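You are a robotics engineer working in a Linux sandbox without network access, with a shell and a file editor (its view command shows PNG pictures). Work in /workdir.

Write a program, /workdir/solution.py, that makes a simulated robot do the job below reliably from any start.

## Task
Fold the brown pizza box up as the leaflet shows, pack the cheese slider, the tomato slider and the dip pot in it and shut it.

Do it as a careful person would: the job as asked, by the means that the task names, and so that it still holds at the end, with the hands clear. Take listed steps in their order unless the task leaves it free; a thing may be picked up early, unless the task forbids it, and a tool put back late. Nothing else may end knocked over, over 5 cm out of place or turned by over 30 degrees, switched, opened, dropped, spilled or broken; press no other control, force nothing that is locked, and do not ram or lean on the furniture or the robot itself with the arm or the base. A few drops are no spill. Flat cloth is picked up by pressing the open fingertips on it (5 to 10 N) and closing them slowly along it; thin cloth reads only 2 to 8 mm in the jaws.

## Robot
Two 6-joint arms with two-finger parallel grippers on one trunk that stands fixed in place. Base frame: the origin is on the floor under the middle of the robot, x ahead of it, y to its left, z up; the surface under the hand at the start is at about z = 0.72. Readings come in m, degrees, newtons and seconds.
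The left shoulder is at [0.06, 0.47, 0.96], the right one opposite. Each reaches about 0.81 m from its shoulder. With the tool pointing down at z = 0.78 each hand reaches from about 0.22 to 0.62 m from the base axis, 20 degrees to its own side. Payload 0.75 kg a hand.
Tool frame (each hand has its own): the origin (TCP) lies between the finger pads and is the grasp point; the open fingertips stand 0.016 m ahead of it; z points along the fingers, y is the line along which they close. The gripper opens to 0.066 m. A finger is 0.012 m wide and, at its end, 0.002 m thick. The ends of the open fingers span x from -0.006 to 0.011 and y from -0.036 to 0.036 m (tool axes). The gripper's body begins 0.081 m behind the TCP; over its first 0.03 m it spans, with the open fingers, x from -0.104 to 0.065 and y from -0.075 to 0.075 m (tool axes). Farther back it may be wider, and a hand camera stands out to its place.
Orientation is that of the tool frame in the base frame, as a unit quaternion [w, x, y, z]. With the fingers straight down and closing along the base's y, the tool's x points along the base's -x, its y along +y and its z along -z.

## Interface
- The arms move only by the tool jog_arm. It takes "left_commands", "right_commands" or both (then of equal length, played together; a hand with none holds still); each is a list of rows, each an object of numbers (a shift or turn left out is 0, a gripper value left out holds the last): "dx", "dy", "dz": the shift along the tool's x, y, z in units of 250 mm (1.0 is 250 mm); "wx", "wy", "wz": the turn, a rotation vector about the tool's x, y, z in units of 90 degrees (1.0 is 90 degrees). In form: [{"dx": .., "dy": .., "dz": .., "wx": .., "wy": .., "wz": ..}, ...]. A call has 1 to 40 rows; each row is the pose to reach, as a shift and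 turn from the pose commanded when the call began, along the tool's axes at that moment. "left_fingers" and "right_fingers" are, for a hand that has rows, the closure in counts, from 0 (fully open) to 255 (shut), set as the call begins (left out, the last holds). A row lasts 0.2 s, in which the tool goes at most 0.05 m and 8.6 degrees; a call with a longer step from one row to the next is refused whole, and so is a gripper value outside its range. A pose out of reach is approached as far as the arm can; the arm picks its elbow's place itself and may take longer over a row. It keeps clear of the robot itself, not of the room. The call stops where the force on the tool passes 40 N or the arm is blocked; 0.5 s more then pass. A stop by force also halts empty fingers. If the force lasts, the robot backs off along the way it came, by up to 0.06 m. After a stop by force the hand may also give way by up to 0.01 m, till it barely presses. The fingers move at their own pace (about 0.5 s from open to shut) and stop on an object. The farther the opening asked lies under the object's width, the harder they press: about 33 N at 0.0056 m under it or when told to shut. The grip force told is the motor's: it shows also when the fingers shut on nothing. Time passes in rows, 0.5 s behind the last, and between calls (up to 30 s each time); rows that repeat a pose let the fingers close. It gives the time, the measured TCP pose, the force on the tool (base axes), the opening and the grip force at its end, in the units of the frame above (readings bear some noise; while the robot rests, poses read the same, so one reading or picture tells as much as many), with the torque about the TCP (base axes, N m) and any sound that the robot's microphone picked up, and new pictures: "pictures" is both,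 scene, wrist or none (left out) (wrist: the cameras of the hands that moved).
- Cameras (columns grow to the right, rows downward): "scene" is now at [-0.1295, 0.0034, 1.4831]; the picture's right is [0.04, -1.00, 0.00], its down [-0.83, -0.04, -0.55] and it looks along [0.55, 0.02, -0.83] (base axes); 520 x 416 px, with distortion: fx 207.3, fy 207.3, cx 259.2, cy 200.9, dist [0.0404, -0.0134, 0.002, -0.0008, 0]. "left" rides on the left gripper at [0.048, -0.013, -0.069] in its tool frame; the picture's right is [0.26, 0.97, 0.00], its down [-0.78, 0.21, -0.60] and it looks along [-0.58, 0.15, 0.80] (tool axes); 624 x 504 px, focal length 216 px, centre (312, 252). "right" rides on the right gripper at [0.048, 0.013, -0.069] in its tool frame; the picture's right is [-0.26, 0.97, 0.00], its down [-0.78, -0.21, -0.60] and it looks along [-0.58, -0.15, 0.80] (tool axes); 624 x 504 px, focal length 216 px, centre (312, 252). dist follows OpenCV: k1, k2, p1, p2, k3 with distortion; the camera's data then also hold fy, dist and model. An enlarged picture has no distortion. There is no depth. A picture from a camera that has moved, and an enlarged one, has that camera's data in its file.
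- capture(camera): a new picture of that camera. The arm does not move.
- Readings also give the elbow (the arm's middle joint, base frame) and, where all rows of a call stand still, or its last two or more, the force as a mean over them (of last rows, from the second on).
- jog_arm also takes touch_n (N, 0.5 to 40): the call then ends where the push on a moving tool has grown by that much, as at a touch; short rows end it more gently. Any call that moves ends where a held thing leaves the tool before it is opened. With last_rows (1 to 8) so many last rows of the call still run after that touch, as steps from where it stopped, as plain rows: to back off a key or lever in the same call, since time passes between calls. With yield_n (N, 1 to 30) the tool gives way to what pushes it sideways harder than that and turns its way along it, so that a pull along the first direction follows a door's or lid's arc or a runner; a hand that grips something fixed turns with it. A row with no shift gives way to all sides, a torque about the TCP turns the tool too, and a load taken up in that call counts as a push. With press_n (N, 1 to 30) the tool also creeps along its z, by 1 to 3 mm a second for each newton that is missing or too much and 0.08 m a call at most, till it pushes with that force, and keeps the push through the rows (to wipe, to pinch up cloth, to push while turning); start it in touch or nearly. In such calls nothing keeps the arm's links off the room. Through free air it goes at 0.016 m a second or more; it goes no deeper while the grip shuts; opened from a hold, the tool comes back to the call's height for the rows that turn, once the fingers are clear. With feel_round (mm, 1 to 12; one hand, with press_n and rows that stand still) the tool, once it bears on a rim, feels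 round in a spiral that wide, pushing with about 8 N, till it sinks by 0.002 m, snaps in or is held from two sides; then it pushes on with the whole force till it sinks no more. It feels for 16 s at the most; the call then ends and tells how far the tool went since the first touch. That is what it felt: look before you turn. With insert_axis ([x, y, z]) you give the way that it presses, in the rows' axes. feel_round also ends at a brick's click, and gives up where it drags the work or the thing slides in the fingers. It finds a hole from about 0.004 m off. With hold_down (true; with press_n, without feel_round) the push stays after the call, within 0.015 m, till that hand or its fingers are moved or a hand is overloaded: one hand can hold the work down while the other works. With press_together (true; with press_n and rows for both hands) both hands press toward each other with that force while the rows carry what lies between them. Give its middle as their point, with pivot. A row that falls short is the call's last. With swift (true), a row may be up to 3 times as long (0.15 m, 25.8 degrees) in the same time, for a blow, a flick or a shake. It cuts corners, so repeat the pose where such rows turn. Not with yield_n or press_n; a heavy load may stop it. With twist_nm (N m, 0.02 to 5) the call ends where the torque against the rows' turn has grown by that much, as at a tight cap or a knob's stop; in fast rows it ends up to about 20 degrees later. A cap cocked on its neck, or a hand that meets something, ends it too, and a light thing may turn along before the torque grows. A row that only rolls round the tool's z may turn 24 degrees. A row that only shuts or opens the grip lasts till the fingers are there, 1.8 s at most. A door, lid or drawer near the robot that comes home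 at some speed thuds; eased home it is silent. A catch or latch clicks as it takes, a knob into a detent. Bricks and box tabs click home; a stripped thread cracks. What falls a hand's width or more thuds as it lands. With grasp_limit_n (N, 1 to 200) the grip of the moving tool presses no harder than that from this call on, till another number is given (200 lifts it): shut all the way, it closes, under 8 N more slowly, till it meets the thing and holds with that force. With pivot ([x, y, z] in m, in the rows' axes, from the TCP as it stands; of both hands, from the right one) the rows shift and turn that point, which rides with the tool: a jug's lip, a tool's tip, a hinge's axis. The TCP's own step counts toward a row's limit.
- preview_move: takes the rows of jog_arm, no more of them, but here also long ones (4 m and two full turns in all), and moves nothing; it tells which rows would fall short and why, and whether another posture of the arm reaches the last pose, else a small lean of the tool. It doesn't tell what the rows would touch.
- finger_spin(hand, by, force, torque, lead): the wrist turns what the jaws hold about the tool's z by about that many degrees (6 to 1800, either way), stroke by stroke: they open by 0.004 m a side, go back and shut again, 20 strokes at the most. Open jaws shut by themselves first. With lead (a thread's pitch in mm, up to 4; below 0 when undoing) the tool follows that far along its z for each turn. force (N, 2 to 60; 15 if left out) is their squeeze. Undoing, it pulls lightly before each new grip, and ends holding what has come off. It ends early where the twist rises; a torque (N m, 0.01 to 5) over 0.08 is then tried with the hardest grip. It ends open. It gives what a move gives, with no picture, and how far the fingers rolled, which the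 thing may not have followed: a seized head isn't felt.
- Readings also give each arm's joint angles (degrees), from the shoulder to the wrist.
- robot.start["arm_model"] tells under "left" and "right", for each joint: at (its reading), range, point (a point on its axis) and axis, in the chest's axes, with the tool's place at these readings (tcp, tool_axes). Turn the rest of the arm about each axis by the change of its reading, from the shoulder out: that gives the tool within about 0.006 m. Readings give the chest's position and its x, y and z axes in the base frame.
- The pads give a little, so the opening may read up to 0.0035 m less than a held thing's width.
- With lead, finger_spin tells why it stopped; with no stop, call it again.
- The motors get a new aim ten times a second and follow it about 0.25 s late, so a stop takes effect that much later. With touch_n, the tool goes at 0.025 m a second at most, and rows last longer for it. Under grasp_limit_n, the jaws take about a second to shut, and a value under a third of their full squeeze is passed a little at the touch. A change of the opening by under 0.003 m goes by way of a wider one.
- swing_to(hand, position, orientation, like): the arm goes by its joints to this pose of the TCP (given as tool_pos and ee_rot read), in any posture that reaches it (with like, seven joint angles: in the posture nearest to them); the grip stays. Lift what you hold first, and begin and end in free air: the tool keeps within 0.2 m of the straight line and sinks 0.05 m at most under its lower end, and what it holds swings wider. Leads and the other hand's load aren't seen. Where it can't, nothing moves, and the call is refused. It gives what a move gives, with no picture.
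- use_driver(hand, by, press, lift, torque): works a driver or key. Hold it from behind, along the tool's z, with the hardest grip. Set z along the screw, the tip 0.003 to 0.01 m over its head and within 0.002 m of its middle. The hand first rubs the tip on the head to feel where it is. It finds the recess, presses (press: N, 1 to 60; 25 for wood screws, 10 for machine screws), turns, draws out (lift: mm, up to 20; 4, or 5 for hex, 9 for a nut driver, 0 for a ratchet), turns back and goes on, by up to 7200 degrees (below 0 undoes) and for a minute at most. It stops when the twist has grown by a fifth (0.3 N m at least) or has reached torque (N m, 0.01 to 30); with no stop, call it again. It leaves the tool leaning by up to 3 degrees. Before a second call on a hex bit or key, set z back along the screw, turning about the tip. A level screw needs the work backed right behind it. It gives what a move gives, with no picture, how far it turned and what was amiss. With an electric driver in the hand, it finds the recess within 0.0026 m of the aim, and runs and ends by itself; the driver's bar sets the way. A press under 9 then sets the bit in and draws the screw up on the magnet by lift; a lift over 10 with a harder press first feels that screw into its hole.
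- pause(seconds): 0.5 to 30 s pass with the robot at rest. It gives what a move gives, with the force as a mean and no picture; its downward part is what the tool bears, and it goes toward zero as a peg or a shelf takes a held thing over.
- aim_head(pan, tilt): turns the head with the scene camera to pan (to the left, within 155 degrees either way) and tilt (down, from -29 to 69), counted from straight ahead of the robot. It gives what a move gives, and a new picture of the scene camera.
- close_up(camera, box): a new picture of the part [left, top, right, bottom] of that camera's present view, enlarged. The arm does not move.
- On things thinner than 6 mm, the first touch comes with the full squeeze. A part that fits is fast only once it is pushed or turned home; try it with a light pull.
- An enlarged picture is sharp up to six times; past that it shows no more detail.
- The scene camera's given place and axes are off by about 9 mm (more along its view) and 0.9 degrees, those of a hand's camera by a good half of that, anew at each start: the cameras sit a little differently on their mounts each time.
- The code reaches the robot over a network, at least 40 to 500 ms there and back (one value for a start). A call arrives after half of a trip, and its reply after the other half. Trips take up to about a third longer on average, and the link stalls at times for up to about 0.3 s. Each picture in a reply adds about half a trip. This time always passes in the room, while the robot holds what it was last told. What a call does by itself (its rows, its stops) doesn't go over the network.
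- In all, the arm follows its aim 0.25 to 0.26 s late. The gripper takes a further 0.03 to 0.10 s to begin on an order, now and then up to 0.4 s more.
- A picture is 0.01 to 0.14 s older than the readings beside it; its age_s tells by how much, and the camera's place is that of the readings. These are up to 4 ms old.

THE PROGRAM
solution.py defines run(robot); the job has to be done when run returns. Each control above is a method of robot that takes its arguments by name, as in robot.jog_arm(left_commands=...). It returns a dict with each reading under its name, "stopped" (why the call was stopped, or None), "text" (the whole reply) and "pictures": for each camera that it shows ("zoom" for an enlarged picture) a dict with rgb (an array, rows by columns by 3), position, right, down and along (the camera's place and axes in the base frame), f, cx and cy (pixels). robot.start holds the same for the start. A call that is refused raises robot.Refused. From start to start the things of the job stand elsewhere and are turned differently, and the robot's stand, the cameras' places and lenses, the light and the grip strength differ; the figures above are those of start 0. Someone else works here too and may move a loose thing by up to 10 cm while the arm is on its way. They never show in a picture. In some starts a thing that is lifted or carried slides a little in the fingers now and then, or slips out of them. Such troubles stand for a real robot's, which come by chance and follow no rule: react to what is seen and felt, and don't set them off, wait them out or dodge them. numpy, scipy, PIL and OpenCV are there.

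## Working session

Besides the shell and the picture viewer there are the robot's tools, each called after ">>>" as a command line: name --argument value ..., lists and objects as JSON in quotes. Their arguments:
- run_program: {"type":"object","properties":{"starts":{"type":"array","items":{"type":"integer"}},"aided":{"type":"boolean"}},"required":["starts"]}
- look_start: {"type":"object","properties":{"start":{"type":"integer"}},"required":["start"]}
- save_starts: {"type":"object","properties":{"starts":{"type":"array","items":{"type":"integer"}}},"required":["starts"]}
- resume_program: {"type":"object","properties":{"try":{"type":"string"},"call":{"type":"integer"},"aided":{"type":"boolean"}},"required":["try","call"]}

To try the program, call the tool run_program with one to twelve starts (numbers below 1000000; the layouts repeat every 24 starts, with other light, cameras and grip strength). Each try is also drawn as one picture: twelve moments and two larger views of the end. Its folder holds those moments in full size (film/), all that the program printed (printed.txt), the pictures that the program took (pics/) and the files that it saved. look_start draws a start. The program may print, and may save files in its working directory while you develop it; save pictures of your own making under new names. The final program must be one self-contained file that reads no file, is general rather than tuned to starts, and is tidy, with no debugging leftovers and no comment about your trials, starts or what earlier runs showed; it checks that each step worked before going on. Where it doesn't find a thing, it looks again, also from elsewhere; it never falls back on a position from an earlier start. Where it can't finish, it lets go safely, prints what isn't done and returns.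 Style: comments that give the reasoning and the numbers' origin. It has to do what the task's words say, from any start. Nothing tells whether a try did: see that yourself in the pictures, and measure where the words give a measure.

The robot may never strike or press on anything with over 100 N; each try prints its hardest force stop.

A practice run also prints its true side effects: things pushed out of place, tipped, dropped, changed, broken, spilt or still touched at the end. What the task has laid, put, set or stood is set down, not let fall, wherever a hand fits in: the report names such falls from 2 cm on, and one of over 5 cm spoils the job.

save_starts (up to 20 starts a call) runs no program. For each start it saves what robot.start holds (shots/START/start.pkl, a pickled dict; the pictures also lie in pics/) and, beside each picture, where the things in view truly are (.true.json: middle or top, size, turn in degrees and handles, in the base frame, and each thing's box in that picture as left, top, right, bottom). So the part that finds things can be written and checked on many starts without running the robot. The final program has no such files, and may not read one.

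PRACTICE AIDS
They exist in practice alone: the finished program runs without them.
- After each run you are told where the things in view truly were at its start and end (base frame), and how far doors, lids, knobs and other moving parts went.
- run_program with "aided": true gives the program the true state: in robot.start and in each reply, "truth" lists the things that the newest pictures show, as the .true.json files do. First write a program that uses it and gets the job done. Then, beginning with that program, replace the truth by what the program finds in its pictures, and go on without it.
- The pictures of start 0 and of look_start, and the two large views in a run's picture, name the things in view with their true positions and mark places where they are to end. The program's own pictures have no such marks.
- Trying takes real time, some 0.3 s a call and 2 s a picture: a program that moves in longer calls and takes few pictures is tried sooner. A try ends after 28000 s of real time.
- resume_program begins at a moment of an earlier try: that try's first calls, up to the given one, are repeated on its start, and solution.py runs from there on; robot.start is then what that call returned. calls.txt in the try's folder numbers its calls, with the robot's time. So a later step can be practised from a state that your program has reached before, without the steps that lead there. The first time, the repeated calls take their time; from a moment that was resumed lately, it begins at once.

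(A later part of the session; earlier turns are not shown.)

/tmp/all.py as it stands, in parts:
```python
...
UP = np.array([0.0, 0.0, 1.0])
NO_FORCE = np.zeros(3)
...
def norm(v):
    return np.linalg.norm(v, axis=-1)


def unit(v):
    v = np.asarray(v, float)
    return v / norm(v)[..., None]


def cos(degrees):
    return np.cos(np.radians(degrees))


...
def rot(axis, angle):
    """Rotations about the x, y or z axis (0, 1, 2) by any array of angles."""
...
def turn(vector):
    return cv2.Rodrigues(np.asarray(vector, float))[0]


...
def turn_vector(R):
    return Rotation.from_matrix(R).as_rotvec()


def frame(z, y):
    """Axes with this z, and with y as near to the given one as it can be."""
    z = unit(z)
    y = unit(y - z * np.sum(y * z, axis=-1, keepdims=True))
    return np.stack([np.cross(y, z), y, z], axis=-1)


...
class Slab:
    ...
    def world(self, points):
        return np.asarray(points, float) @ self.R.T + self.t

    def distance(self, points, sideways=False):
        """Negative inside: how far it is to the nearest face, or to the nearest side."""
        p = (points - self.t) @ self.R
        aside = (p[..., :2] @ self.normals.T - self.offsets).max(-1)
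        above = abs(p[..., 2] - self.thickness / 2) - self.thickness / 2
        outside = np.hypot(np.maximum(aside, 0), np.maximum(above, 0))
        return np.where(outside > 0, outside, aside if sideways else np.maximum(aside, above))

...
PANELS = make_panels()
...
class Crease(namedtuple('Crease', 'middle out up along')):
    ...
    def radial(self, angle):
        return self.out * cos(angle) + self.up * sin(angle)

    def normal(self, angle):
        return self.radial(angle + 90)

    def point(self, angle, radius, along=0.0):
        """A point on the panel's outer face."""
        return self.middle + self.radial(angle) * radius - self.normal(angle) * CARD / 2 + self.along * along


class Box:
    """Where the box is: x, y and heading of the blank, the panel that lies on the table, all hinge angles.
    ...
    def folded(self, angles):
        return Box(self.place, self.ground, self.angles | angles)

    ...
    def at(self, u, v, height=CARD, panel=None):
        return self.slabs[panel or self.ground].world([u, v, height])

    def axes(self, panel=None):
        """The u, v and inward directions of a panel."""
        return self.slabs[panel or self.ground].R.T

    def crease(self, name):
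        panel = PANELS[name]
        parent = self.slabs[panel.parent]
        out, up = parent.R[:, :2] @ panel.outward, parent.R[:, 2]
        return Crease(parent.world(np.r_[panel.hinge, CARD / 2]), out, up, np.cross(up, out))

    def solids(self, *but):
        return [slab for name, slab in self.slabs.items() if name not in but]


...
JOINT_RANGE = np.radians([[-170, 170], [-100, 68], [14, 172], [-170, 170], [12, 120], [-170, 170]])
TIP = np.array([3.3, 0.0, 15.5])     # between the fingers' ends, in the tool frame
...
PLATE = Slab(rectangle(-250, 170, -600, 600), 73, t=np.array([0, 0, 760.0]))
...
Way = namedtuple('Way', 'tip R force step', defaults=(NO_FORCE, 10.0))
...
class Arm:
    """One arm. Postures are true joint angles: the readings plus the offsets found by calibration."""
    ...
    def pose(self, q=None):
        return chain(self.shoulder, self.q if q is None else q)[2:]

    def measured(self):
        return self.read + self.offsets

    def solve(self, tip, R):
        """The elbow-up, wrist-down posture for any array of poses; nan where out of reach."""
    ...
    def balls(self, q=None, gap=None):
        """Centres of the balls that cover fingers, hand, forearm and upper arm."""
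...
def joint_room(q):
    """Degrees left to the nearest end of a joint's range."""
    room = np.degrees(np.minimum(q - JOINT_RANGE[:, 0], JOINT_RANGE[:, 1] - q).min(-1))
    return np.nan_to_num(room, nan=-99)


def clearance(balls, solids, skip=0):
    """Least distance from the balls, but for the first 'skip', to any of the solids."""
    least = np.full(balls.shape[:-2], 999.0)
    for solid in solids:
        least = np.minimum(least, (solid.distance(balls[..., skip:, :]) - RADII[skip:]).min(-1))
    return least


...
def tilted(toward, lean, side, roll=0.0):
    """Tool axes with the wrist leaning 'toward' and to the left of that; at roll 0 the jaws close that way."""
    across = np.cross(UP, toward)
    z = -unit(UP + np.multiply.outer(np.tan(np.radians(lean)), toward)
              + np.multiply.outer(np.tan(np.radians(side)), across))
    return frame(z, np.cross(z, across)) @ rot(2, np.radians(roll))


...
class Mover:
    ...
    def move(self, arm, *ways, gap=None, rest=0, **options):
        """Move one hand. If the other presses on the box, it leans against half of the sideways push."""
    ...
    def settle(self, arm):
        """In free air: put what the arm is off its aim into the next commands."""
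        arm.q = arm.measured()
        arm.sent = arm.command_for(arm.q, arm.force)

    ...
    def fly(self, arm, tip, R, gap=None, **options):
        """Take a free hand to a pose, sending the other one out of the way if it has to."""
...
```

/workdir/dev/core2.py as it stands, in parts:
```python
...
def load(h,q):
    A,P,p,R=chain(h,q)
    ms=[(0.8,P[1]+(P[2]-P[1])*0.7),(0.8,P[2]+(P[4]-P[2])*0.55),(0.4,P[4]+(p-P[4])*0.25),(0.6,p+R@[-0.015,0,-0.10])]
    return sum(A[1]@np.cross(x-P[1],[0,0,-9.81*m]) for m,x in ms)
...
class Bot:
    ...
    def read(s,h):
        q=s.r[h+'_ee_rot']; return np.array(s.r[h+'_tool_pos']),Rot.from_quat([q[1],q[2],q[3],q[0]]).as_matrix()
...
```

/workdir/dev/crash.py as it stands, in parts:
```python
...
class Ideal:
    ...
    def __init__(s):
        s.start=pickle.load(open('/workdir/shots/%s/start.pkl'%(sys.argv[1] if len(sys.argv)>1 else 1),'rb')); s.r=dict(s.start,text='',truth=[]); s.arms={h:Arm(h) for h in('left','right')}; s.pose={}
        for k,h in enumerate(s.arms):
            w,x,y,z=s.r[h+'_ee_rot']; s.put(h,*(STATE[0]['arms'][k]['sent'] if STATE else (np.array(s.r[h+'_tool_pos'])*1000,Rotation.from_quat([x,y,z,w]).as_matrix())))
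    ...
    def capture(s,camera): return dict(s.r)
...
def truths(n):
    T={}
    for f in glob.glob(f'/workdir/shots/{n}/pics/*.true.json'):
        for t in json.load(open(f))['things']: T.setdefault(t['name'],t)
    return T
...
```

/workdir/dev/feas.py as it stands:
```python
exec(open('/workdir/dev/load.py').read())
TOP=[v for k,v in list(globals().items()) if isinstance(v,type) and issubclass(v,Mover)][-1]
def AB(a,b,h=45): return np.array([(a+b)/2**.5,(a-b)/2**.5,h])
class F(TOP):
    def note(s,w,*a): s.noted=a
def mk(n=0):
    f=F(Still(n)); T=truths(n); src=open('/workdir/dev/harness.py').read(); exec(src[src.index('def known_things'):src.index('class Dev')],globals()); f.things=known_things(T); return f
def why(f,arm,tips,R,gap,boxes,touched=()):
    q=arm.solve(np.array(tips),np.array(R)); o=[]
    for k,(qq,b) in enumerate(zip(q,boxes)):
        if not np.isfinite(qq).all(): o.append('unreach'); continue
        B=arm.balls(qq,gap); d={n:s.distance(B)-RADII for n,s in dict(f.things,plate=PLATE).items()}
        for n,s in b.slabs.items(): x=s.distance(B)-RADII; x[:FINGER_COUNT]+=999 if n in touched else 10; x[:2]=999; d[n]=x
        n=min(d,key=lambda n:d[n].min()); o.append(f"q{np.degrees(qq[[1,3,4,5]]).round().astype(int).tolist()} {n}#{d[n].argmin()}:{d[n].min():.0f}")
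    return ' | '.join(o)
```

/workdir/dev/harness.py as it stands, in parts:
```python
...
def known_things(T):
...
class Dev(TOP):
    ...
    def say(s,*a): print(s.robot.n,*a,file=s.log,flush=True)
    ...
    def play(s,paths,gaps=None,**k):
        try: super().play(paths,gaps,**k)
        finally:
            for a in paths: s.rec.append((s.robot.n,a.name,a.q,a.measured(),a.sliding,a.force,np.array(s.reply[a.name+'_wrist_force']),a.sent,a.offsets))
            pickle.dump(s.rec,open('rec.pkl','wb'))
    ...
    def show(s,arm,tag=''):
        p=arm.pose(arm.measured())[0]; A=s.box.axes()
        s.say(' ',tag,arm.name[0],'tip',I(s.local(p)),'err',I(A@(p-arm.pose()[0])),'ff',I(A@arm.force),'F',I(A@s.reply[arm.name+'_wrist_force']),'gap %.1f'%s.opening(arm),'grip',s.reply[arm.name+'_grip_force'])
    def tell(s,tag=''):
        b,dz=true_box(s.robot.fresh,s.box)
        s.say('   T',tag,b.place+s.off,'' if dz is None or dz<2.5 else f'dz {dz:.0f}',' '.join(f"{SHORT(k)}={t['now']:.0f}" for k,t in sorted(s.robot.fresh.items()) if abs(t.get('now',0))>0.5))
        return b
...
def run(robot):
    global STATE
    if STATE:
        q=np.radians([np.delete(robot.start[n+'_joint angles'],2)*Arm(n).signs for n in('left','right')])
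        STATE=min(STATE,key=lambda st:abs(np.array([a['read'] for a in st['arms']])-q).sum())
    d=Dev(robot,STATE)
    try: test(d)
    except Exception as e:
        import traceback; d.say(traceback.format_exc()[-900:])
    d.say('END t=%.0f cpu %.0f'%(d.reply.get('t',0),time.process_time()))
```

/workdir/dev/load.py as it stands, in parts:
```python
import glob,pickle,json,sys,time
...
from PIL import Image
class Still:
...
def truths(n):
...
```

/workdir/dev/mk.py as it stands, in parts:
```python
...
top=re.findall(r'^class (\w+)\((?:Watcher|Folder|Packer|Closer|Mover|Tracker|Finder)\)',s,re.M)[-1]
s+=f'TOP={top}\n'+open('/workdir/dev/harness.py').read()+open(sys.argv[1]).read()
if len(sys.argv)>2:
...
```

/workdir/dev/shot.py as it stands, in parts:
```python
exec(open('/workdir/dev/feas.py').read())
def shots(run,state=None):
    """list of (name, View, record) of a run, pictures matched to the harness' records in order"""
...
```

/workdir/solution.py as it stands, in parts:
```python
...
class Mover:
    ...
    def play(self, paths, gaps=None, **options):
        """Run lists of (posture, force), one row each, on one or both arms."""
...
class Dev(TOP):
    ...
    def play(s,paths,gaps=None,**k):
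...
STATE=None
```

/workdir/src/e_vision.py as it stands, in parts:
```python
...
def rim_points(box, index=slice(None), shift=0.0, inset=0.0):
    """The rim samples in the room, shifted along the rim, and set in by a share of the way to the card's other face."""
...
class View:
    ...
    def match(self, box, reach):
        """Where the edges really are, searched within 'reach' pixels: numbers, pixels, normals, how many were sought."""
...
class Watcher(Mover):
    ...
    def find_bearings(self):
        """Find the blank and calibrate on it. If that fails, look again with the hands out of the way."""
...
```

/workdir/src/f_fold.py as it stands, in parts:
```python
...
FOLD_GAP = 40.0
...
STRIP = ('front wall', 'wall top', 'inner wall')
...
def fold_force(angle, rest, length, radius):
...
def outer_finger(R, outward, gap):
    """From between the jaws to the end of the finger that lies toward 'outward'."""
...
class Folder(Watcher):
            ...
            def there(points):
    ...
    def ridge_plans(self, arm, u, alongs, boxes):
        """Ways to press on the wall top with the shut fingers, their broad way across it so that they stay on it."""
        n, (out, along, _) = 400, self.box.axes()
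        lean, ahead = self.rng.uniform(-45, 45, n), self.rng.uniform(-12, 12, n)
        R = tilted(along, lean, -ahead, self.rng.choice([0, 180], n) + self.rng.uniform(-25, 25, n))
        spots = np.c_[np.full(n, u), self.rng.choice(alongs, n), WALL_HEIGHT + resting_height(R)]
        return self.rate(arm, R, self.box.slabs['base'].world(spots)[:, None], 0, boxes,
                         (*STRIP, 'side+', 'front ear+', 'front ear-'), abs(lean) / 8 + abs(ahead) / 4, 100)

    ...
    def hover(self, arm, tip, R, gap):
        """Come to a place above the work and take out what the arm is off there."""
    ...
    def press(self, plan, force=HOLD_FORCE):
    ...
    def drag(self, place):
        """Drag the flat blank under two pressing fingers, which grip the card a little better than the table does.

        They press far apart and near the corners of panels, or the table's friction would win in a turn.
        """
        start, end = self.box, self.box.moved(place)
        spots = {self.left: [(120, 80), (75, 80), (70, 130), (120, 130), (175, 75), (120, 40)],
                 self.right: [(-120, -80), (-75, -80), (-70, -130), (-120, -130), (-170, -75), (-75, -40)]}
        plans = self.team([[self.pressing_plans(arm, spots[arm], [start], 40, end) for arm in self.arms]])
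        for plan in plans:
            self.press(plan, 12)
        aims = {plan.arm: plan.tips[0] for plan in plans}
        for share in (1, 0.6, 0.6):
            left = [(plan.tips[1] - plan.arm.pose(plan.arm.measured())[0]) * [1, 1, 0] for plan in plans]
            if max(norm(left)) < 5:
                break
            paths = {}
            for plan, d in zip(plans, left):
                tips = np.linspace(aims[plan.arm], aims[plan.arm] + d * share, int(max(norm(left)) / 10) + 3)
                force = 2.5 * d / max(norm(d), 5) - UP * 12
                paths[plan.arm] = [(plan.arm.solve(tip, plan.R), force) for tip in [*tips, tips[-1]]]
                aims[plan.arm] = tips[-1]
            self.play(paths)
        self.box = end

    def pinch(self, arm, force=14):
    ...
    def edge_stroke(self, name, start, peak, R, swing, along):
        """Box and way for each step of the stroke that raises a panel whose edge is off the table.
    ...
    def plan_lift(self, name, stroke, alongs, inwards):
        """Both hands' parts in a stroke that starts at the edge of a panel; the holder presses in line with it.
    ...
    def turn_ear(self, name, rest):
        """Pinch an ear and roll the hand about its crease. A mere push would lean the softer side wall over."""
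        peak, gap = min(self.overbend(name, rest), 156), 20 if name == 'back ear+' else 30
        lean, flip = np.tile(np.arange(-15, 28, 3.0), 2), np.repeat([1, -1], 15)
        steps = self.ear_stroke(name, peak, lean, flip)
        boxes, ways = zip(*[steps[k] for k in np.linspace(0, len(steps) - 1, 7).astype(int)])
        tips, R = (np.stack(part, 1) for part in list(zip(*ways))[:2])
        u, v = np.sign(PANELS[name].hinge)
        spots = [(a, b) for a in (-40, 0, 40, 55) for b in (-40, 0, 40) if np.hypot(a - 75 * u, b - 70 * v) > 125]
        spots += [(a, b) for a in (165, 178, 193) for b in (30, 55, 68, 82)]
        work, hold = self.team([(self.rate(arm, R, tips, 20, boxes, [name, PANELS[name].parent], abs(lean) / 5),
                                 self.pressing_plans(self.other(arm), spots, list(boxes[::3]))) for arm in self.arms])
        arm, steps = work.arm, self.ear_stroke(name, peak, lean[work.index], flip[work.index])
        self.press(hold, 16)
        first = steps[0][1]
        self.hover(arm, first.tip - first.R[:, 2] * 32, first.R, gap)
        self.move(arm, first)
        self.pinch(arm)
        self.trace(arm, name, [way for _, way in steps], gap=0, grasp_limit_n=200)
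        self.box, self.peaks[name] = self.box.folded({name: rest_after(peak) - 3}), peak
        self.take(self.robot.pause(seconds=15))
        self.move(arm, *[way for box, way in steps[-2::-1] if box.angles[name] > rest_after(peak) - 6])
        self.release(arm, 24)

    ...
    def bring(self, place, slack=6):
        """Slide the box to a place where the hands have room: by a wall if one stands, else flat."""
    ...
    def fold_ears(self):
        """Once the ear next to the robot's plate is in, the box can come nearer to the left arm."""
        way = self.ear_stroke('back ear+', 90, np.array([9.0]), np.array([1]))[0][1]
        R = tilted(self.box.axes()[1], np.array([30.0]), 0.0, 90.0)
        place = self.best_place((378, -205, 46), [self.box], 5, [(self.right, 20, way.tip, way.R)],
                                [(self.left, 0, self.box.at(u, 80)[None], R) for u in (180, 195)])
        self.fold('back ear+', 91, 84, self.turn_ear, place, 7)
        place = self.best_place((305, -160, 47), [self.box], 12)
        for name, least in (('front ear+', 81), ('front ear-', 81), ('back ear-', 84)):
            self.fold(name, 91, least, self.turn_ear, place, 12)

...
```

```bash
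cd /workdir; cat > /tmp/fw.py <<'E'
import pickle,sys,glob
import numpy as np
N={'front wall':'FW','wall top':'WT','inner wall':'IW','right front ear':'E+','left front ear':'E-','right side':'S+','left side':'S-','back wall':'BW'}
for d in sys.argv[1:]:
    S=pickle.load(open(d+'/shots.pkl','rb')); K={}; last=None; out=[]
    for s in S:
        for t in s['truth'] or []:
            k=t['name'].replace('brown pizza box ','')
            if k in N: K[N[k]]=t['now']
        if K.get('IW',0)>50 and s['arm']=='right':
            fw,wt,iw=np.radians([K['FW'],K['FW']+K['WT'],K['FW']+K['WT']+K['IW']])
            u=91.5+55*np.cos(fw)+6.8*np.cos(wt)+55*np.cos(iw)
            l=' '.join('%s%.1f'%(k,K[k]) for k in('FW','WT','IW','E+','E-','S+','S-'))+' u%.2f BW%.0f'%(u,K.get('BW',0))
            if l[:20]!=last: out.append('%d %s'%(s['n'],l))
            last=l[:20]
    print(d); print('\n'.join('   '+o for o in out[:4]))
E
python3 /tmp/fw.py runs/052_start{48,49,50,51,54,60,62,69}
```

```text
runs/052_start48
   270 FW89.8 WT69.6 IW108.8 E+89.6 E-89.6 S+89.9 S-89.6 u83.60 BW0
   280 FW89.8 WT69.8 IW108.5 E+89.6 E-89.6 S+89.9 S-89.6 u83.49 BW-0
   306 FW53.3 WT52.7 IW61.3 E+89.3 E-87.4 S+88.2 S-86.7 u68.84 BW0
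   322 FW52.8 WT52.7 IW61.3 E+89.3 E-87.4 S+88.2 S-86.5 u69.39 BW34
runs/052_start49
   346 FW89.9 WT69.5 IW109.1 E+89.6 E-89.6 S+89.9 S-89.7 u83.79 BW0
   356 FW89.8 WT69.7 IW108.8 E+89.6 E-89.6 S+89.8 S-89.7 u83.69 BW-0
   383 FW53.2 WT53.8 IW60.7 E+87.8 E-87.4 S+87.5 S-86.5 u68.72 BW0
   420 FW53.2 WT53.7 IW60.7 E+87.8 E-87.4 S+87.4 S-86.5 u68.75 BW35
runs/052_start50
   318 FW89.8 WT69.6 IW108.8 E+89.6 E-89.6 S+90.3 S-90.6 u83.60 BW0
   329 FW89.8 WT69.8 IW108.5 E+89.6 E-89.6 S+90.3 S-90.6 u83.49 BW-0
   339 FW89.8 WT69.6 IW108.6 E+89.6 E-89.6 S+90.3 S-90.5 u83.41 BW-0
   355 FW53.4 WT52.9 IW62.7 E+88.1 E-87.8 S+88.3 S-87.4 u68.39 BW-0
runs/052_start51
   333 FW89.8 WT69.5 IW109.0 E+89.6 E-89.6 S+90.1 S-89.9 u83.70 BW0
   343 FW89.8 WT69.7 IW108.7 E+89.6 E-89.6 S+90.1 S-89.9 u83.60 BW0
   354 FW89.8 WT69.8 IW108.5 E+89.6 E-89.6 S+90.1 S-89.8 u83.49 BW0
   370 FW53.3 WT52.5 IW62.5 E+89.6 E-87.7 S+88.9 S-87.4 u68.66 BW-0
runs/052_start54
   304 FW89.8 WT69.7 IW108.4 E+89.6 E-89.6 S+89.9 S-89.9 u83.31 BW0
   314 FW89.8 WT69.9 IW108.0 E+89.6 E-89.6 S+89.8 S-89.8 u83.11 BW0
   324 FW89.8 WT70.0 IW107.8 E+89.6 E-89.6 S+89.8 S-89.8 u83.01 BW-0
   340 FW89.6 WT78.1 IW101.0 E+89.6 E-89.6 S+89.0 S-89.1 u83.99 BW35
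runs/052_start60
   325 FW89.6 WT80.1 IW99.0 E+89.6 E-89.6 S+89.4 S-89.3 u83.95 BW0
   335 FW89.5 WT90.4 IW88.9 E+89.6 E-89.6 S+89.4 S-89.3 u84.03 BW0
   351 FW89.5 WT88.0 IW91.2 E+89.6 E-89.6 S+89.4 S-89.3 u83.94 BW0
runs/052_start62
   288 FW89.9 WT69.4 IW109.2 E+89.6 E-89.6 S+90.5 S-90.4 u83.80 BW0
   298 FW89.8 WT69.7 IW108.8 E+89.6 E-89.6 S+90.5 S-90.4 u83.69 BW-0
   324 FW53.2 WT52.7 IW63.7 E+89.5 E-87.7 S+90.2 S-88.4 u68.49 BW35
   339 FW52.9 WT52.7 IW63.7 E+89.5 E-87.7 S+90.2 S-88.4 u68.80 BW35
runs/052_start69
   335 FW89.8 WT69.6 IW108.7 E+89.6 E-89.6 S+90.0 S-89.9 u83.50 BW0
   346 FW89.8 WT69.8 IW108.3 E+89.6 E-89.6 S+90.0 S-89.9 u83.30 BW-0
   356 FW89.8 WT69.9 IW108.1 E+89.6 E-89.6 S+89.9 S-89.9 u83.20 BW-0
   372 FW89.6 WT77.4 IW101.7 E+89.6 E-89.6 S+89.1 S-88.9 u84.01 BW-0
```

```bash
cd /workdir; for n in 60 69; do echo "== $n"; awk '/STATE wing-/{f=1} /STATE flap/{print;exit} f' runs/052_start$n/log.txt | cut -c1-130 | head -17; done; python3 - <<'E'
import re,glob,collections
C=collections.defaultdict(list)
for d in sorted(glob.glob('/workdir/runs/052_*')):
    L=open(d+'/log.txt').read().split('\n'); team=None
    for i,l in enumerate(L):
        if ' team ' in l: team=l; j=i
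        m=re.search(r'miss (?:fold|raise) the (side.|wing.|flap|front wall) (.{12})',l)
        if m and team: C[m[1]].append('x' if 'edge' in m[2] else 'F' if 'stopped' in m[2] else '?'); team=None
        elif ' L' in l[:10] and team:
            k=[re.search(r'^\d+ +(side.|wing.|flap|front wall) ',x) for x in L[j:i]]; k=[x[1] for x in k if x]
            if k and any('lift' in x for x in L[j:i]): C[k[0]].append('o')
            team=None
    for k in C: C[k].append(' ')
for k,v in C.items(): print(k,''.join(v))
E
```

```text
== 60
373 STATE wing- t=1000
373 team 52 apart 66: r 20 at [-356 -32] z [26 27] | l 2 at [-200 -12] z [-24 -69]
381   lift r tip [-332 -40 33] err [9 -3 3] ff [9 0 -3] F [-1 -1 -3] gap 40.5 grip 0.1
381 miss fold the flap the edge slipped off the finger
387    L [0.73] [500 -22 46] l  | err [-4.8  1.9 -0.2] S++3 FE+-3 W--4 top-4
387 team 31 apart 75: r 18 at [-356 -32] z [24 39] | l -17 at [-180 -12] z [-4 -79]
395   lift r tip [-330 -39 33] err [10 -2 4] ff [9 -0 -3] F [-1 -0 -2] gap 40.5 grip 0.1
395 miss fold the flap the edge slipped off the finger
401    L [0.76] [500 -22 46] l  | err [-4.   2.1 -0.3] L-3 FE+-4 W+-3 W--5 top-3
401 team 57 apart 52: r 19 at [-355 -32] z [20 27] | l 8 at [-180 -12] z [-6 -66]
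409   lift r tip [-330 -39 31] err [11 -3 3] ff [9 0 -3] F [-1 -1 -3] gap 40.5 grip 0.0
409 miss fold the flap the edge slipped off the finger
415    L [0.78] [500 -22 46] l  | err [-3.1  0.6 -0.6] FW+5 L-3 FE+-5 W+-6 W--4 top-8
415 team 54 apart 41: r 20 at [-356 -32] z [27 32] | l 4 at [-200 -12] z [-11 -68]
422 | left hand out of reach, approached as far as the arm can: row 7 (row 7: the arm would meet the robot's body; short by 0.011 
423   lift r tip [-338 -39 31] err [3 -3 1] ff [9 0 -3] F [-1 -0 -2] gap 40.5 grip 0.0
423 miss fold the flap the edge slipped off the finger
== 69
395 STATE wing- t=969
395 team 46 apart 69: r 19 at [-356 -32] z [23 33] | l -3 at [-200 -12] z [-25 -61]
403   lift r tip [-340 -37 27] err [1 0 -2] ff [9 0 -3] F [-9 -0 -3] gap 41.6 grip 4.6
408 | stopped in row 3 (right hand): the force on the tool passed its limit at 45 N (the readings are from after the stop); the co
408 miss fold the flap stopped in row 3 (right hand): the force on the tool passed its limit at 45 N (the readings are from after 
414    L [0.81] [502 -21 45] l F=10 | err [-1.1 -1.1  0.2] F-4 W++5 W--3 top-6
414 team 37 apart 76: r 21 at [-356 -32] z [24 24] | l -14 at [-180 -12] z [-4 -76]
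422   lift r tip [-335 -36 30] err [5 0 1] ff [9 0 -3] F [-4 1 -6] gap 40.9 grip 2.0
427 | stopped in row 2 (right hand): the force on the tool passed its limit at 49 N (the readings are from after the stop); the co
427 miss fold the flap stopped in row 2 (right hand): the force on the tool passed its limit at 49 N (the readings are from after 
433    L [0.84] [502 -20 45] l F=16 | err [-1.4 -1.5  0.1] W++4 W--4 top-7
433 team 54 apart 45: r 20 at [-356 -32] z [24 38] | l 4 at [-200 -12] z [-11 -68]
441 | stopped in row 2 (right hand): the force on the tool passed its limit at 42 N (the readings are from after the stop); the co
441 miss fold the flap stopped in row 2 (right hand): the force on the tool passed its limit at 42 N (the readings are from after 
447    L [0.79] [502 -21 45] l BW=34 | err [ 0.8 -1.7 -0.2] FW+3 L-3 F-4 W++5 W--3 top-6
447 hold 31 right
452   pinch r tip [43 1 124] err [2 0 2] ff [0 0 0] F [-1 -1 2] gap 8.7 grip 18.8
side- o xxo xo o xo o o o xxxo o o o 
side+ o xF xo x xo xx ????????? xo x o o o 
front wall o o o  x o  F o o o Fo 
wing- xxxxo  oxxxxxxxx oxx o oxx  xox o o o o 
flap xxxxx?xo xxxxxxo  xxxxxFxxx xxxxxxxo F  xxFFFx??x xxxxxxxxx xxxxxxxxF xxxxxxxxx FFFxFFFFx 
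wing+ ox? oxx   xxxo ox       
```

```bash
cd /workdir; cat > /tmp/rr.py <<'E'
exec(open('/workdir/dev/load.py').read())
def rr(run,a,b,place,ground='base',BW=0,hand=None):
    rec=pickle.load(open(f'/workdir/runs/{run}/rec.pkl','rb')); B=Box(place,ground,{'back wall':BW}); A=B.axes()
    I=lambda v:'['+' '.join('%.0f'%x for x in v)+']'
    for n,name,q,m,sl,ff,F,sent,off in rec:
        if a<=n<=b and hand in(None,name):
            arm=Arm(name); p,R=arm.pose(q); pm,Rm=arm.pose(m); c,Rc=sent; ct=arm.pose(arm.solve(c+Rc@TIP,Rc)+off)[0]
            loc=lambda p:A@(p-B.at(0,0,0))
            print(n,name[0],'aim',I(loc(p)),'err',np.round(A@(pm-p),1),'cmd',I(A@(ct-p)),'dR',I(np.degrees(A@turn_vector(Rm@R.T))),'ff',I(A@ff),'F',I(A@F),'q',I(np.degrees(m)))
if __name__=='__main__':
    rr('052_start69',396,408,[502,-21,45],'lid',33,'right'); rr('052_start60',374,381,[500,-22,46],'lid',33)
E
OMP_NUM_THREADS=1 python3 /tmp/rr.py
```

```text
400 r aim [-358 -39 14] err [-0.4 -2.7  0.5] cmd [-3 2 -3] dR [-1 0 -0] ff [0 0 0] F [-1 -0 1] q [39 18 140 -10 19 106]
401 r aim [-358 -39 14] err [-1.4  0.1 -0.5] cmd [-3 2 -3] dR [-0 0 0] ff [0 0 0] F [-1 -0 2] q [39 18 140 -9 19 105]
402 r aim [-350 -39 2] err [2.4 0.9 1. ] cmd [17 3 2] dR [-0 -0 1] ff [9 -0 -5] F [-12 0 9] q [40 21 138 -9 17 105]
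403 r aim [-342 -35 29] err [ 0.6  0.  -2. ] cmd [16 -3 7] dR [-0 -0 0] ff [9 -0 -3] F [-9 -0 -3] q [22 19 140 58 28 11]
404 r aim [-360 -35 29] err [ 2.6  1.1 -0.3] cmd [1 -1 1] dR [1 -0 0] ff [0 0 0] F [2 -1 -3] q [20 18 143 60 28 6]
405 r aim [-356 -30 19] err [ 0.4  1.6 -0.5] cmd [2 1 -2] dR [0 -0 0] ff [0 0 0] F [-3 1 2] q [21 20 143 65 26 2]
406 r aim [-356 -30 19] err [ 1.6 -0.7 -0.2] cmd [2 1 1] dR [-0 -0 0] ff [0 0 0] F [2 -2 -4] q [21 20 143 64 26 3]
407 r aim [-348 -31 7] err [-5.9 -0.4  1.1] cmd [8 -1 -1] dR [0 1 -0] ff [6 -0 -6] F [-25 -2 30] q [21 23 142 66 25 1]
408 r aim [-349 -32 9] err [0. 0. 0.] cmd [0 0 -0] dR [0 0 0] ff [0 0 0] F [3 0 0] q [22 23 141 66 25 2]
374 l aim [-201 -6 25] err [-6.4  2.   0.8] cmd [-4 -1 2] dR [-0 -1 -1] ff [0 0 0] F [4 7 2] q [-66 63 56 6 14 0]
375 l aim [-201 -6 25] err [ 7.1 -4.   1.6] cmd [3 -1 -2] dR [-0 0 0] ff [0 0 0] F [0 3 2] q [-64 63 57 2 13 4]
377 l aim [-201 -6 7] err [ 8.3 -3.5 -0.5] cmd [16 30 -60] dR [0 0 1] ff [0 0 -24] F [1 3 23] q [-64 66 55 3 13 3]
378 r aim [-358 -34 14] err [ 2.1 -3.   0.3] cmd [-3 2 -3] dR [-0 -0 -0] ff [0 0 0] F [1 -1 2] q [39 18 140 -10 19 104]
379 r aim [-358 -34 14] err [ 1.  -0.8 -0.8] cmd [-0 2 1] dR [-0 -0 -0] ff [0 0 0] F [2 -1 -2] q [39 18 140 -9 18 104]
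380 r aim [-350 -34 2] err [ 1.4 -0.5 -0.2] cmd [18 3 2] dR [-0 -0 0] ff [9 -0 -5] F [-11 -1 5] q [39 21 138 -9 17 104]
380 l aim [-201 -6 7] err [-8.1  2.2 -0.6] cmd [-5 36 -58] dR [0 -0 -1] ff [-5 0 -24] F [3 3 22] q [-66 66 54 5 13 2]
381 r aim [-342 -30 30] err [ 9.  -2.9  2.9] cmd [16 -3 7] dR [-0 -1 -0] ff [9 -0 -3] F [-1 -1 -3] q [23 17 142 63 23 6]
381 l aim [-201 -6 7] err [-8.5  2.4 -0.5] cmd [-4 36 -58] dR [0 -0 -1] ff [-5 0 -24] F [0 1 20] q [-66 66 54 5 14 2]
```

```bash
cd /workdir; cat > /tmp/st.py <<'E'
exec(open('/workdir/dev/load.py').read())
rows=[]
for d in sorted(glob.glob('/workdir/runs/052_*')):
    rec=pickle.load(open(d+'/rec.pkl','rb')); L=open(d+'/log.txt').read().split('\n'); prev=''
    for i,l in enumerate(L):
        m=re.match(r'(\d+) +lift (\w) tip \[(\S+) (\S+) (\S+)\].*grip (\S+)',l)
        if m and 'lift' not in L[i-1]:
            n=int(m[1]); mine=[r for r in rec if r[1][0]==m[2] and r[0]<=n]; e,f=mine[-2],mine[-1]
            u,v=float(m[3]),float(m[4]); name='flap' if u<-300 else 'wing'+'+-'[v<0] if u<-150 else 'strip' if abs(v)<100 else 'side'+'+-'[v<0]
            arm=Arm(e[1]); p,R=arm.pose(e[2]); pm,Rm=arm.pose(e[3]); o=-unit(e[5]*[1,1,0]); al=np.cross(UP,o); R2=arm.pose(f[2])[1]
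            lean=lambda R:np.degrees(np.arctan2(-R[:,2]@o,-R[2,2])); side=lambda R:np.degrees(np.arctan2(-R[:,2]@al,-R[2,2]))
            rows.append((name+m[2],float(m[6])>1.2,np.degrees(min(e[2][4],f[2][4])),np.degrees(abs(f[2]-e[2]).max()),e[6]@o,e[6][2],(pm-p)@o,(pm-p)[2],(pm-p)@al,lean(R),lean(Rm),side(Rm)*np.sign(side(R)),lean(R2),abs(side(R2))))
print('q4 dq Fout Fz eout ez eal lean1 lean1m side1m lean2 side2')
for k in sorted({r[0] for r in rows}):
    for ok in(1,0):
        X=np.array([r[2:] for r in rows if r[0]==k and r[1]==ok])
        if len(X): print('%-7s'%k,'ok ' if ok else 'BAD',len(X),X.mean(0),'sd',X.std(0)[2:7])
pickle.dump(rows,open('/tmp/rows.pkl','wb'))
X=np.array([r[1:] for r in rows if not r[0].startswith('flap')],float)
print(np.round([np.corrcoef(X[:,0],X[:,j])[0,1] for j in range(1,X.shape[1])],2).tolist())
E
OMP_NUM_THREADS=1 python3 /tmp/st.py
```

```text
q4 dq Fout Fz eout ez eal lean1 lean1m side1m lean2 side2
flapr   ok  7 [17.3 93.7 15.9 12.2  1.2  0.4  0.   3.5  3.3  3.2 14.  18.2] sd [4.7 6.2 4.2 0.6 0.5]
flapr   BAD 57 [17.8 95.3 17.3 14.8  2.6  0.5 -0.1  3.3  2.8  3.1 13.9 18.1] sd [ 7.3 10.4  5.   0.6  1.2]
side+l  ok  14 [42.4 34.5 15.   7.1 -1.5  0.8 -2.4 10.7 10.6  2.8 17.8 17.2] sd [4.6 1.9 1.  0.7 1.2]
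side+l  BAD 3 [37.4 35.  17.4  7.3 -0.9  0.6 -1.2 11.6 11.5  2.8 18.8 17.6] sd [0.9 1.1 0.9 0.5 1.6]
side-r  ok  12 [34.7 28.7 14.1  6.2 -1.7  0.3  0.6  7.3  7.5  2.9 15.  15. ] sd [1.  2.  0.7 0.5 1.5]
stripl  ok  6 [37.7 28.9 15.1  7.1 -1.1  0.1 -0.2  7.2  7.   2.9 15.7 15.7] sd [1.6 1.9 1.6 0.8 1. ]
stripl  BAD 1 [36.6 28.8 14.   2.7 -1.6  0.7 -1.4  9.5  9.6  2.6 15.9 16.3] sd [0. 0. 0. 0. 0.]
stripr  BAD 7 [37.8 28.5 14.4  4.8 -1.8 -0.1  0.4  7.4  7.4  2.9 15.4 14.6] sd [0.4 1.6 1.  0.5 1.3]
wing+l  ok  6 [39.8 35.5 23.9 11.7  2.8  0.3 -0.3  6.4  5.4  2.9 14.7 16.3] sd [5.3 2.9 2.2 0.5 1.5]
wing+l  BAD 1 [40.4 31.3 24.8 10.9  2.7  0.9 -3.4  3.3  2.4  2.9 14.  14.6] sd [0. 0. 0. 0. 0.]
wing-r  ok  10 [34.8 30.6 15.7  5.2  1.7  0.3 -0.7  6.1  6.   3.  15.4 14.9] sd [1.  1.3 0.8 0.6 0.9]
wing-r  BAD 4 [35.  28.1 13.   6.2 -3.7  0.6  1.   6.3  6.5  2.9 14.9 14.6] sd [4.4 3.9 7.6 2.  3.3]
[0.08, 0.16, 0.08, 0.19, 0.23, 0.06, -0.15, 0.02, 0.0, 0.05, 0.02, 0.14]
```

```bash
cd /workdir; cat > /tmp/fl.py <<'E'
exec(open('/workdir/dev/feas.py').read())
ang={'front wall':90,'wall top':85,'inner wall':95,'back wall':30,'side+':89,'side-':89,'front ear+':90,'front ear-':90,'back ear+':90,'back ear-':90,'wing-':90}
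B=Box((0,0,0),'lid',ang); P=np.array([(x,y,h) for x in range(300,600,15) for y in range(-100,260,15) for h in range(20,121,5)],float)
T=rot(2,np.radians(P[:,2])); there=lambda p:p@np.swapaxes(T,1,2)+(P*[1,1,0])[:,None]
c=B.crease('flap'); R_,L_=Arm('right'),Arm('left'); best=np.full(len(P),-99.); bdq=best*0
for along in(-60,0,60):
  for s in(1,-1):
    for flip in(0,180):
      R=tilted(c.out,np.array([7.,15]),np.array([-3.,17])*s,flip+np.array([12.,0])*s); tip=np.array([c.point(0,47,along)-c.out*20+UP*5]*2)
      q=R_.solve(there(tip),T[:,None]@R); ok=(joint_room(q).min(1)>5)&(np.nan_to_num(clearance(R_.balls(q,40),[PLATE])).min(1)>15)
      v=np.where(ok,np.degrees(q[...,4]).min(1),-99); dq=np.degrees(abs(q[:,0]-q[:,1]).max(1)); bdq=np.where(v>best,dq,bdq); best=np.maximum(best,v)
reach=norm((there(B.at(-200,40)[None])[:,0]-L_.shoulder)[:,:2])
pts=np.concatenate([rim_points(B)[::8],rim_points(B.folded({'flap':60}))[::8]]+[s.world(np.c_[s.corners,0*s.offsets]) for s in B.solids()]+[B.slabs['base'].world(np.array([(u,v,0) for u in range(-90,60,15) for v in range(-90,91,20)]))])
keep=(best>22)&(reach<690); P,T,best,bdq,reach=P[keep],T[keep],best[keep],bdq[keep],reach[keep]; W=there(pts); plate=PLATE.distance(W).min(1)
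for n in range(24):
    th=known_things(truths(n)); m=np.minimum(plate,np.min([s.distance(W,True).min(1) for k,s in th.items()],0)); o=[]
    for least in(26,30,34):
        i=np.flatnonzero((m>8)&(best>least))
        if len(i): i=i[np.argmin(norm((P[i]-(495,-10,45))*[1,1,3])+reach[i]*.3)]; o.append('%s q%.0f dq%.0f r%.0f'%(P[i].astype(int).tolist(),best[i],bdq[i],reach[i]))
        else: o.append('-')
    print(n,' | '.join(o))
E
OMP_NUM_THREADS=1 timeout 500 python3 /tmp/fl.py
```

```text
Traceback (most recent call last):
  File "/tmp/fl.py", line 16, in <module>
    th=known_things(truths(n)); m=np.minimum(plate,np.min([s.distance(W,True).min(1) for k,s in th.items()],0)); o=[]
       ^^^^^^^^^^^^
NameError: name 'known_things' is not defined
```

```bash
cd /workdir; sed -i 's/^ang=/mk(0); ang=/' /tmp/fl.py; OMP_NUM_THREADS=1 timeout 500 python3 /tmp/fl.py
```

```text
0 [420, 35, 80] q28 dq32 r687 | [375, 50, 90] q32 dq26 r678 | [375, 50, 95] q37 dq28 r688
1 [420, 230, 60] q30 dq64 r453 | [420, 230, 60] q30 dq64 r453 | [345, 245, 80] q35 dq45 r466
2 [510, 35, 65] q26 dq44 r684 | [555, 65, 60] q30 dq47 r664 | [525, 80, 70] q34 dq37 r669
3 [510, 35, 65] q26 dq44 r684 | [555, 65, 60] q30 dq47 r664 | [525, 80, 70] q34 dq37 r669
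4 [465, 185, 50] q29 dq67 r480 | [495, 200, 45] q33 dq57 r466 | [495, 215, 45] q35 dq54 r454
5 [510, 35, 65] q26 dq44 r684 | [555, 65, 60] q30 dq47 r664 | [525, 80, 70] q34 dq37 r669
6 [375, 35, 85] q27 dq30 r681 | [420, 230, 60] q30 dq64 r453 | [375, 245, 75] q35 dq48 r466
7 [360, 35, 90] q30 dq27 r686 | [345, 50, 95] q33 dq27 r676 | [330, 50, 100] q36 dq29 r678
8 [510, 35, 65] q26 dq44 r684 | [450, 50, 80] q32 dq31 r687 | [525, 200, 40] q35 dq50 r466
9 [450, 35, 75] q27 dq36 r687 | [405, 230, 65] q32 dq60 r462 | [390, 230, 75] q35 dq47 r486
10 [510, 35, 65] q26 dq44 r684 | [510, 65, 70] q32 dq38 r674 | [420, 80, 85] q34 dq29 r659
11 [450, 170, 55] q26 dq74 r503 | [465, 200, 50] q31 dq63 r467 | [465, 245, 50] q36 dq54 r430
12 [480, 35, 70] q27 dq40 r685 | [390, 80, 85] q30 dq32 r646 | [390, 50, 90] q34 dq27 r684
13 [510, 35, 65] q26 dq44 r684 | [555, 65, 60] q30 dq47 r664 | [525, 80, 70] q34 dq37 r669
14 [510, 35, 65] q26 dq44 r684 | [540, 50, 65] q31 dq41 r686 | [495, 65, 75] q34 dq33 r681
15 [510, 35, 65] q26 dq44 r684 | [555, 65, 60] q30 dq47 r664 | [525, 80, 70] q34 dq37 r669
16 [510, 35, 65] q26 dq44 r684 | [555, 65, 60] q30 dq47 r664 | [525, 80, 70] q34 dq37 r669
17 [480, 35, 70] q27 dq40 r685 | [435, 50, 80] q30 dq32 r680 | [360, 50, 95] q35 dq28 r682
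18 [510, 35, 65] q26 dq44 r684 | [540, 50, 65] q31 dq41 r686 | [525, 80, 70] q34 dq37 r669
19 [510, 35, 65] q26 dq44 r684 | [435, 65, 80] q31 dq33 r667 | [330, 50, 100] q36 dq29 r678
20 [465, 155, 50] q26 dq75 r506 | [495, 185, 45] q31 dq60 r478 | [540, 185, 35] q35 dq47 r470
21 [360, 65, 85] q26 dq33 r648 | [360, 50, 90] q30 dq27 r672 | [375, 245, 75] q35 dq48 r466
22 [510, 35, 65] q26 dq44 r684 | [510, 50, 70] q31 dq37 r687 | [480, 65, 80] q37 dq29 r688
23 [405, 50, 80] q26 dq34 r667 | [405, 50, 85] q31 dq29 r680 | [390, 50, 90] q34 dq27 r684
```

```bash
cd /workdir; cat > dev/t5.py <<'E'
def exact(d,tag,cam='scene'):
    d.robot.fresh={}; d.robot.capture(camera=cam); K={k:t['now'] for k,t in d.robot.known.items() if 'now' in t}
    fw,wt,iw=np.radians(np.cumsum([K[k] for k in STRIP])); d.say('   X',tag,[K[k] for k in STRIP],'u %.2f'%(91.5+55*np.cos(fw)+6.8*np.cos(wt)+55*np.cos(iw)),[k[0] for k in STRIP if k in d.robot.fresh])
def tabs(d):
    d.box=d.box.folded({'front wall':90,'wall top':80,'inner wall':100}); out=d.box.axes()[0]; arm=d.left
    R=max((tilted(out,-2.,s,f) for s in(20.,-20.) for f in(0,180)),key=lambda R:min(joint_room(arm.solve(d.box.at(88,50,12),R)),15)-abs(arm.solve(d.box.at(88,50,12),R)-arm.q).max())
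    tip=d.box.at(88,50,12); d.hover(arm,tip-R[:,2]*62,R,30); d.move(arm,Way(tip,R),rest=1); exact(d,'before')
    for lim,f in((200,0),(14,0),(10,0),(10,10),(10,18),(10,24),(7,24)):
        d.move(arm,Way(tip-UP*f/8,R,-UP*f),gap=0,grasp_limit_n=lim,rest=4); d.show(arm,f'{lim} {f}'); exact(d,'')
    d.move(arm,Way(tip,R),gap=30,grasp_limit_n=200,rest=2); exact(d,'open')
def lifts(d):
    d.find_bearings(); name='flap' if d.box.place[0]>335 or d.box.place[1]>-200 else 'side-'
    d.things={'leaflet':d.things['leaflet']}; d.bring(np.array((495,-10,45) if name=='flap' else (311,-191,45)),10)
    crease,reach=d.box.crease(name),PANELS[name].reach
    hold,arm,first,(R,swing,along)=d.plan_lift(name,lambda *how:d.edge_stroke(name,0,110,*how),np.linspace(-1,1,5)*64,(100,120,140,155))
    sg=np.sign(-R[:,2]@crease.along); flip=0 if R[:,1]@tilted(crease.out,0.,0.,0.)[:,1]>0 else 180
    assert (tilted(crease.out,15.,18.*sg,flip)*R).sum()>2.9
    d.press(hold); JOINT_RANGE[4,0]=np.radians(11); rng=np.random.default_rng(int(d.box.place[0]*1000)%9999); d.say('TRIALS',name,arm.name,sg,along)
    for k in range(36):
        l1,l2,side,push,down,pre,slow,split,yaw=[rng.choice(c) for c in((3.,6.,9.),(8.,15.),(12.,18.),(6,9.5),(1.5,5),(3.5,5.5),(1,2),(0,1),(7,14))]
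        first,R=tilted(crease.out,l1,-3*sg,flip+yaw*sg),tilted(crease.out,l2,side*sg,flip); corner=np.array([4.9*np.sign(R[2,0]),0,0]); al=along+rng.uniform(-8,8)
        way=lambda a,ax:Way(crease.point(a,reach,al)-outer_finger(ax,crease.out,FOLD_GAP)-ax@corner,ax,fold_force(a,0,176,reach)*crease.normal(a)-push*crease.radial(a),3/slow)
        a0=np.degrees(pre/reach); mid=frame(R[:,2],first[:,1]); half=lambda A,B:A@turn(turn_vector(A.T@B)/2)
        W=[[way(a0,first)],[way(a0+1.5,half(first,mid))]*int(slow-1)+[way(a0+3,mid)],[way(a0+4,R)],[way(14,R)]]
        try:
            w=way(0,first); tip=w.tip+UP*4.9*abs(first[2,0]); o=crease.out; dn=-UP*down
            if k==0: d.fly(arm,tip+o*8+UP*12,first,FOLD_GAP)
            d.move(arm,Way(tip+o*8+UP*12,first),rest=1); d.settle(arm)
            d.move(arm,Way(tip+o*8+UP*12,first),Way(tip+o*7,first,NO_FORCE,5),Way(tip+o*7,first,dn),Way(tip,first,dn,4),Way(tip,first,w.force+dn),rest=1)
            G=[d.reply[arm.name+'_grip_force']]; Fz=d.reply[arm.name+'_wrist_force'][2]; e=arm.pose(arm.measured())[0]-arm.pose()[0]; q4=np.degrees(arm.q[4])
            for part in (W if split else [sum(W,[])]): d.move(arm,*part,rest=1); G.append(d.reply[arm.name+'_grip_force'])
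            d.say('TR',name,l1,l2,side,push,down,pre,slow,split,yaw,'%.1f %.1f %.1f %.0f'%(Fz,e@o,e[2],q4),'G',*G)
        except Miss as m: d.say('TM',name,l1,l2,side,push,down,str(m)[:60])
        try:
            tip,R=arm.pose(); d.move(arm,Way(tip+o*12+UP*6,R,NO_FORCE,12))
        except Miss as m: d.say('TM back',str(m)[:60])
        if k%12==11: d.robot.fresh={}; d.robot.capture(camera=arm.name); b=d.tell('chk')
def test(d):
    tabs(d) if STATE else lifts(d)
E
python3 - <<'E'
p='/workdir/dev/harness.py'; s=open(p).read()
s=s.replace("""    global STATE
    if STATE:""","""    global STATE
    if not robot.start.get('t'): STATE=None
    if STATE:""")
open(p,'w').write(s)
E
python3 dev/mk.py dev/t5.py runs/052_start48/state_front.pkl;  N=12 OMP_NUM_THREADS=1 timeout 400 python3 dev/crash.py 13 | cut -c1-150; python3 dev/mk.py dev/t5.py; N=4 OMP_NUM_THREADS=1 timeout 400 python3 dev/crash.py 17 | cut -c1-150; python3 dev/mk.py dev/t5.py runs/052_start48/state_front.pkl
```

```text
resume call [290]
command out of reach left
command out of reach left
command out of reach left
command out of reach left
command out of reach left
command out of reach left
command out of reach left
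command out of reach left
command out of reach left
command out of reach left
command out of reach left
command out of reach left
command out of reach left
command out of reach left
command out of reach left
command out of reach left
command out of reach left
    return Rotation.from_matrix(R).as_rotvec()
           ~~~~~~~~~~~~~~~~~~~~^^^
  File "scipy/spatial/transform/_rotation.pyx", line 1159, in scipy.spatial.transform._rotation.Rotation.from_matrix
    u, s, vh = gufunc(a, signature=signature)
               ~~~~~~^^^^^^^^^^^^^^^^^^^^^^^^
    raise LinAlgError("SVD did not converge")
numpy.linalg.LinAlgError: SVD did not converge

46 END t=107 cpu 3

265 TR side- 6.0 8.0 12.0 6.0 1.5 3.5 2 1 14 0.0 -28.9 5.6 51 G 0.0 0.0 0.0 0.0 0.0
267    T chk [ 311. -191.   45.]  
267 END t=542 cpu 6

resume call [290]
numpy/linalg/_linalg.py:2431: RuntimeWarning: invalid value encountered in det
  r = _umath_linalg.det(a, signature=signature)
```

```bash
cd /workdir; python3 - <<'E'
p='src/f_fold.py'; s=open(p).read()
s=s.replace("""                aims[plan.arm] = tips[-1]
            self.play(paths)""","""                aims[plan.arm] = tips[-1]
            if any(joint_room(path[-1][0]) < -9 for path in paths.values()):
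                break
            self.play(paths)""")
open(p,'w').write(s)
p='dev/crash.py'; s=open(p).read()
s=s.replace("s.r=dict(s.start,text='',truth=[]);","s.start['t']=float(bool(STATE)); s.r=dict(s.start,text='',truth=[]);")
open(p,'w').write(s)
E
python3 dev/mk.py dev/t5.py; N=5 OMP_NUM_THREADS=1 timeout 400 python3 dev/crash.py 13 | grep -v "^command"| cut -c1-150; grep -c . /tmp/dry/log.txt; grep -m3 "TRIALS\|miss" /tmp/dry/log.txt; python3 dev/mk.py dev/t5.py runs/052_start48/state_front.pkl; sed -i 's/^def exact(d,tag,cam=.scene.):/&\n    d.robot.known.update({k:dict(now=0) for k in STRIP if k not in d.robot.known})/' solution.py; N=5 OMP_NUM_THREADS=1 timeout 400 python3 dev/crash.py 0 | grep -v "^command"| cut -c1-150
```

```text
252 TR flap 9.0 15.0 12.0 9.5 1.5 5.5 1 1 7 0.3 -18.5 5.7 9 G 0.2 0.2 0.2 0.2 0.2
256 TR flap 9.0 8.0 12.0 6.0 1.5 5.5 1 0 7 0.3 -11.3 3.3 9 G 0.2 0.2
258    T chk [495. -10.  45.]  
258 END t=529 cpu 5

45
59 TRIALS flap right 1.0 32.0
resume call [290]
308   7 24 l tip [98 75 -30] err [10 25 -39] ff [0 0 -24] F [-0 -0 -0] gap 2.0 grip 0.1
309    X  [0, 0, 0] u 208.30 []
311    X open [0, 0, 0] u 208.30 []
311 END t=24 cpu 0
```

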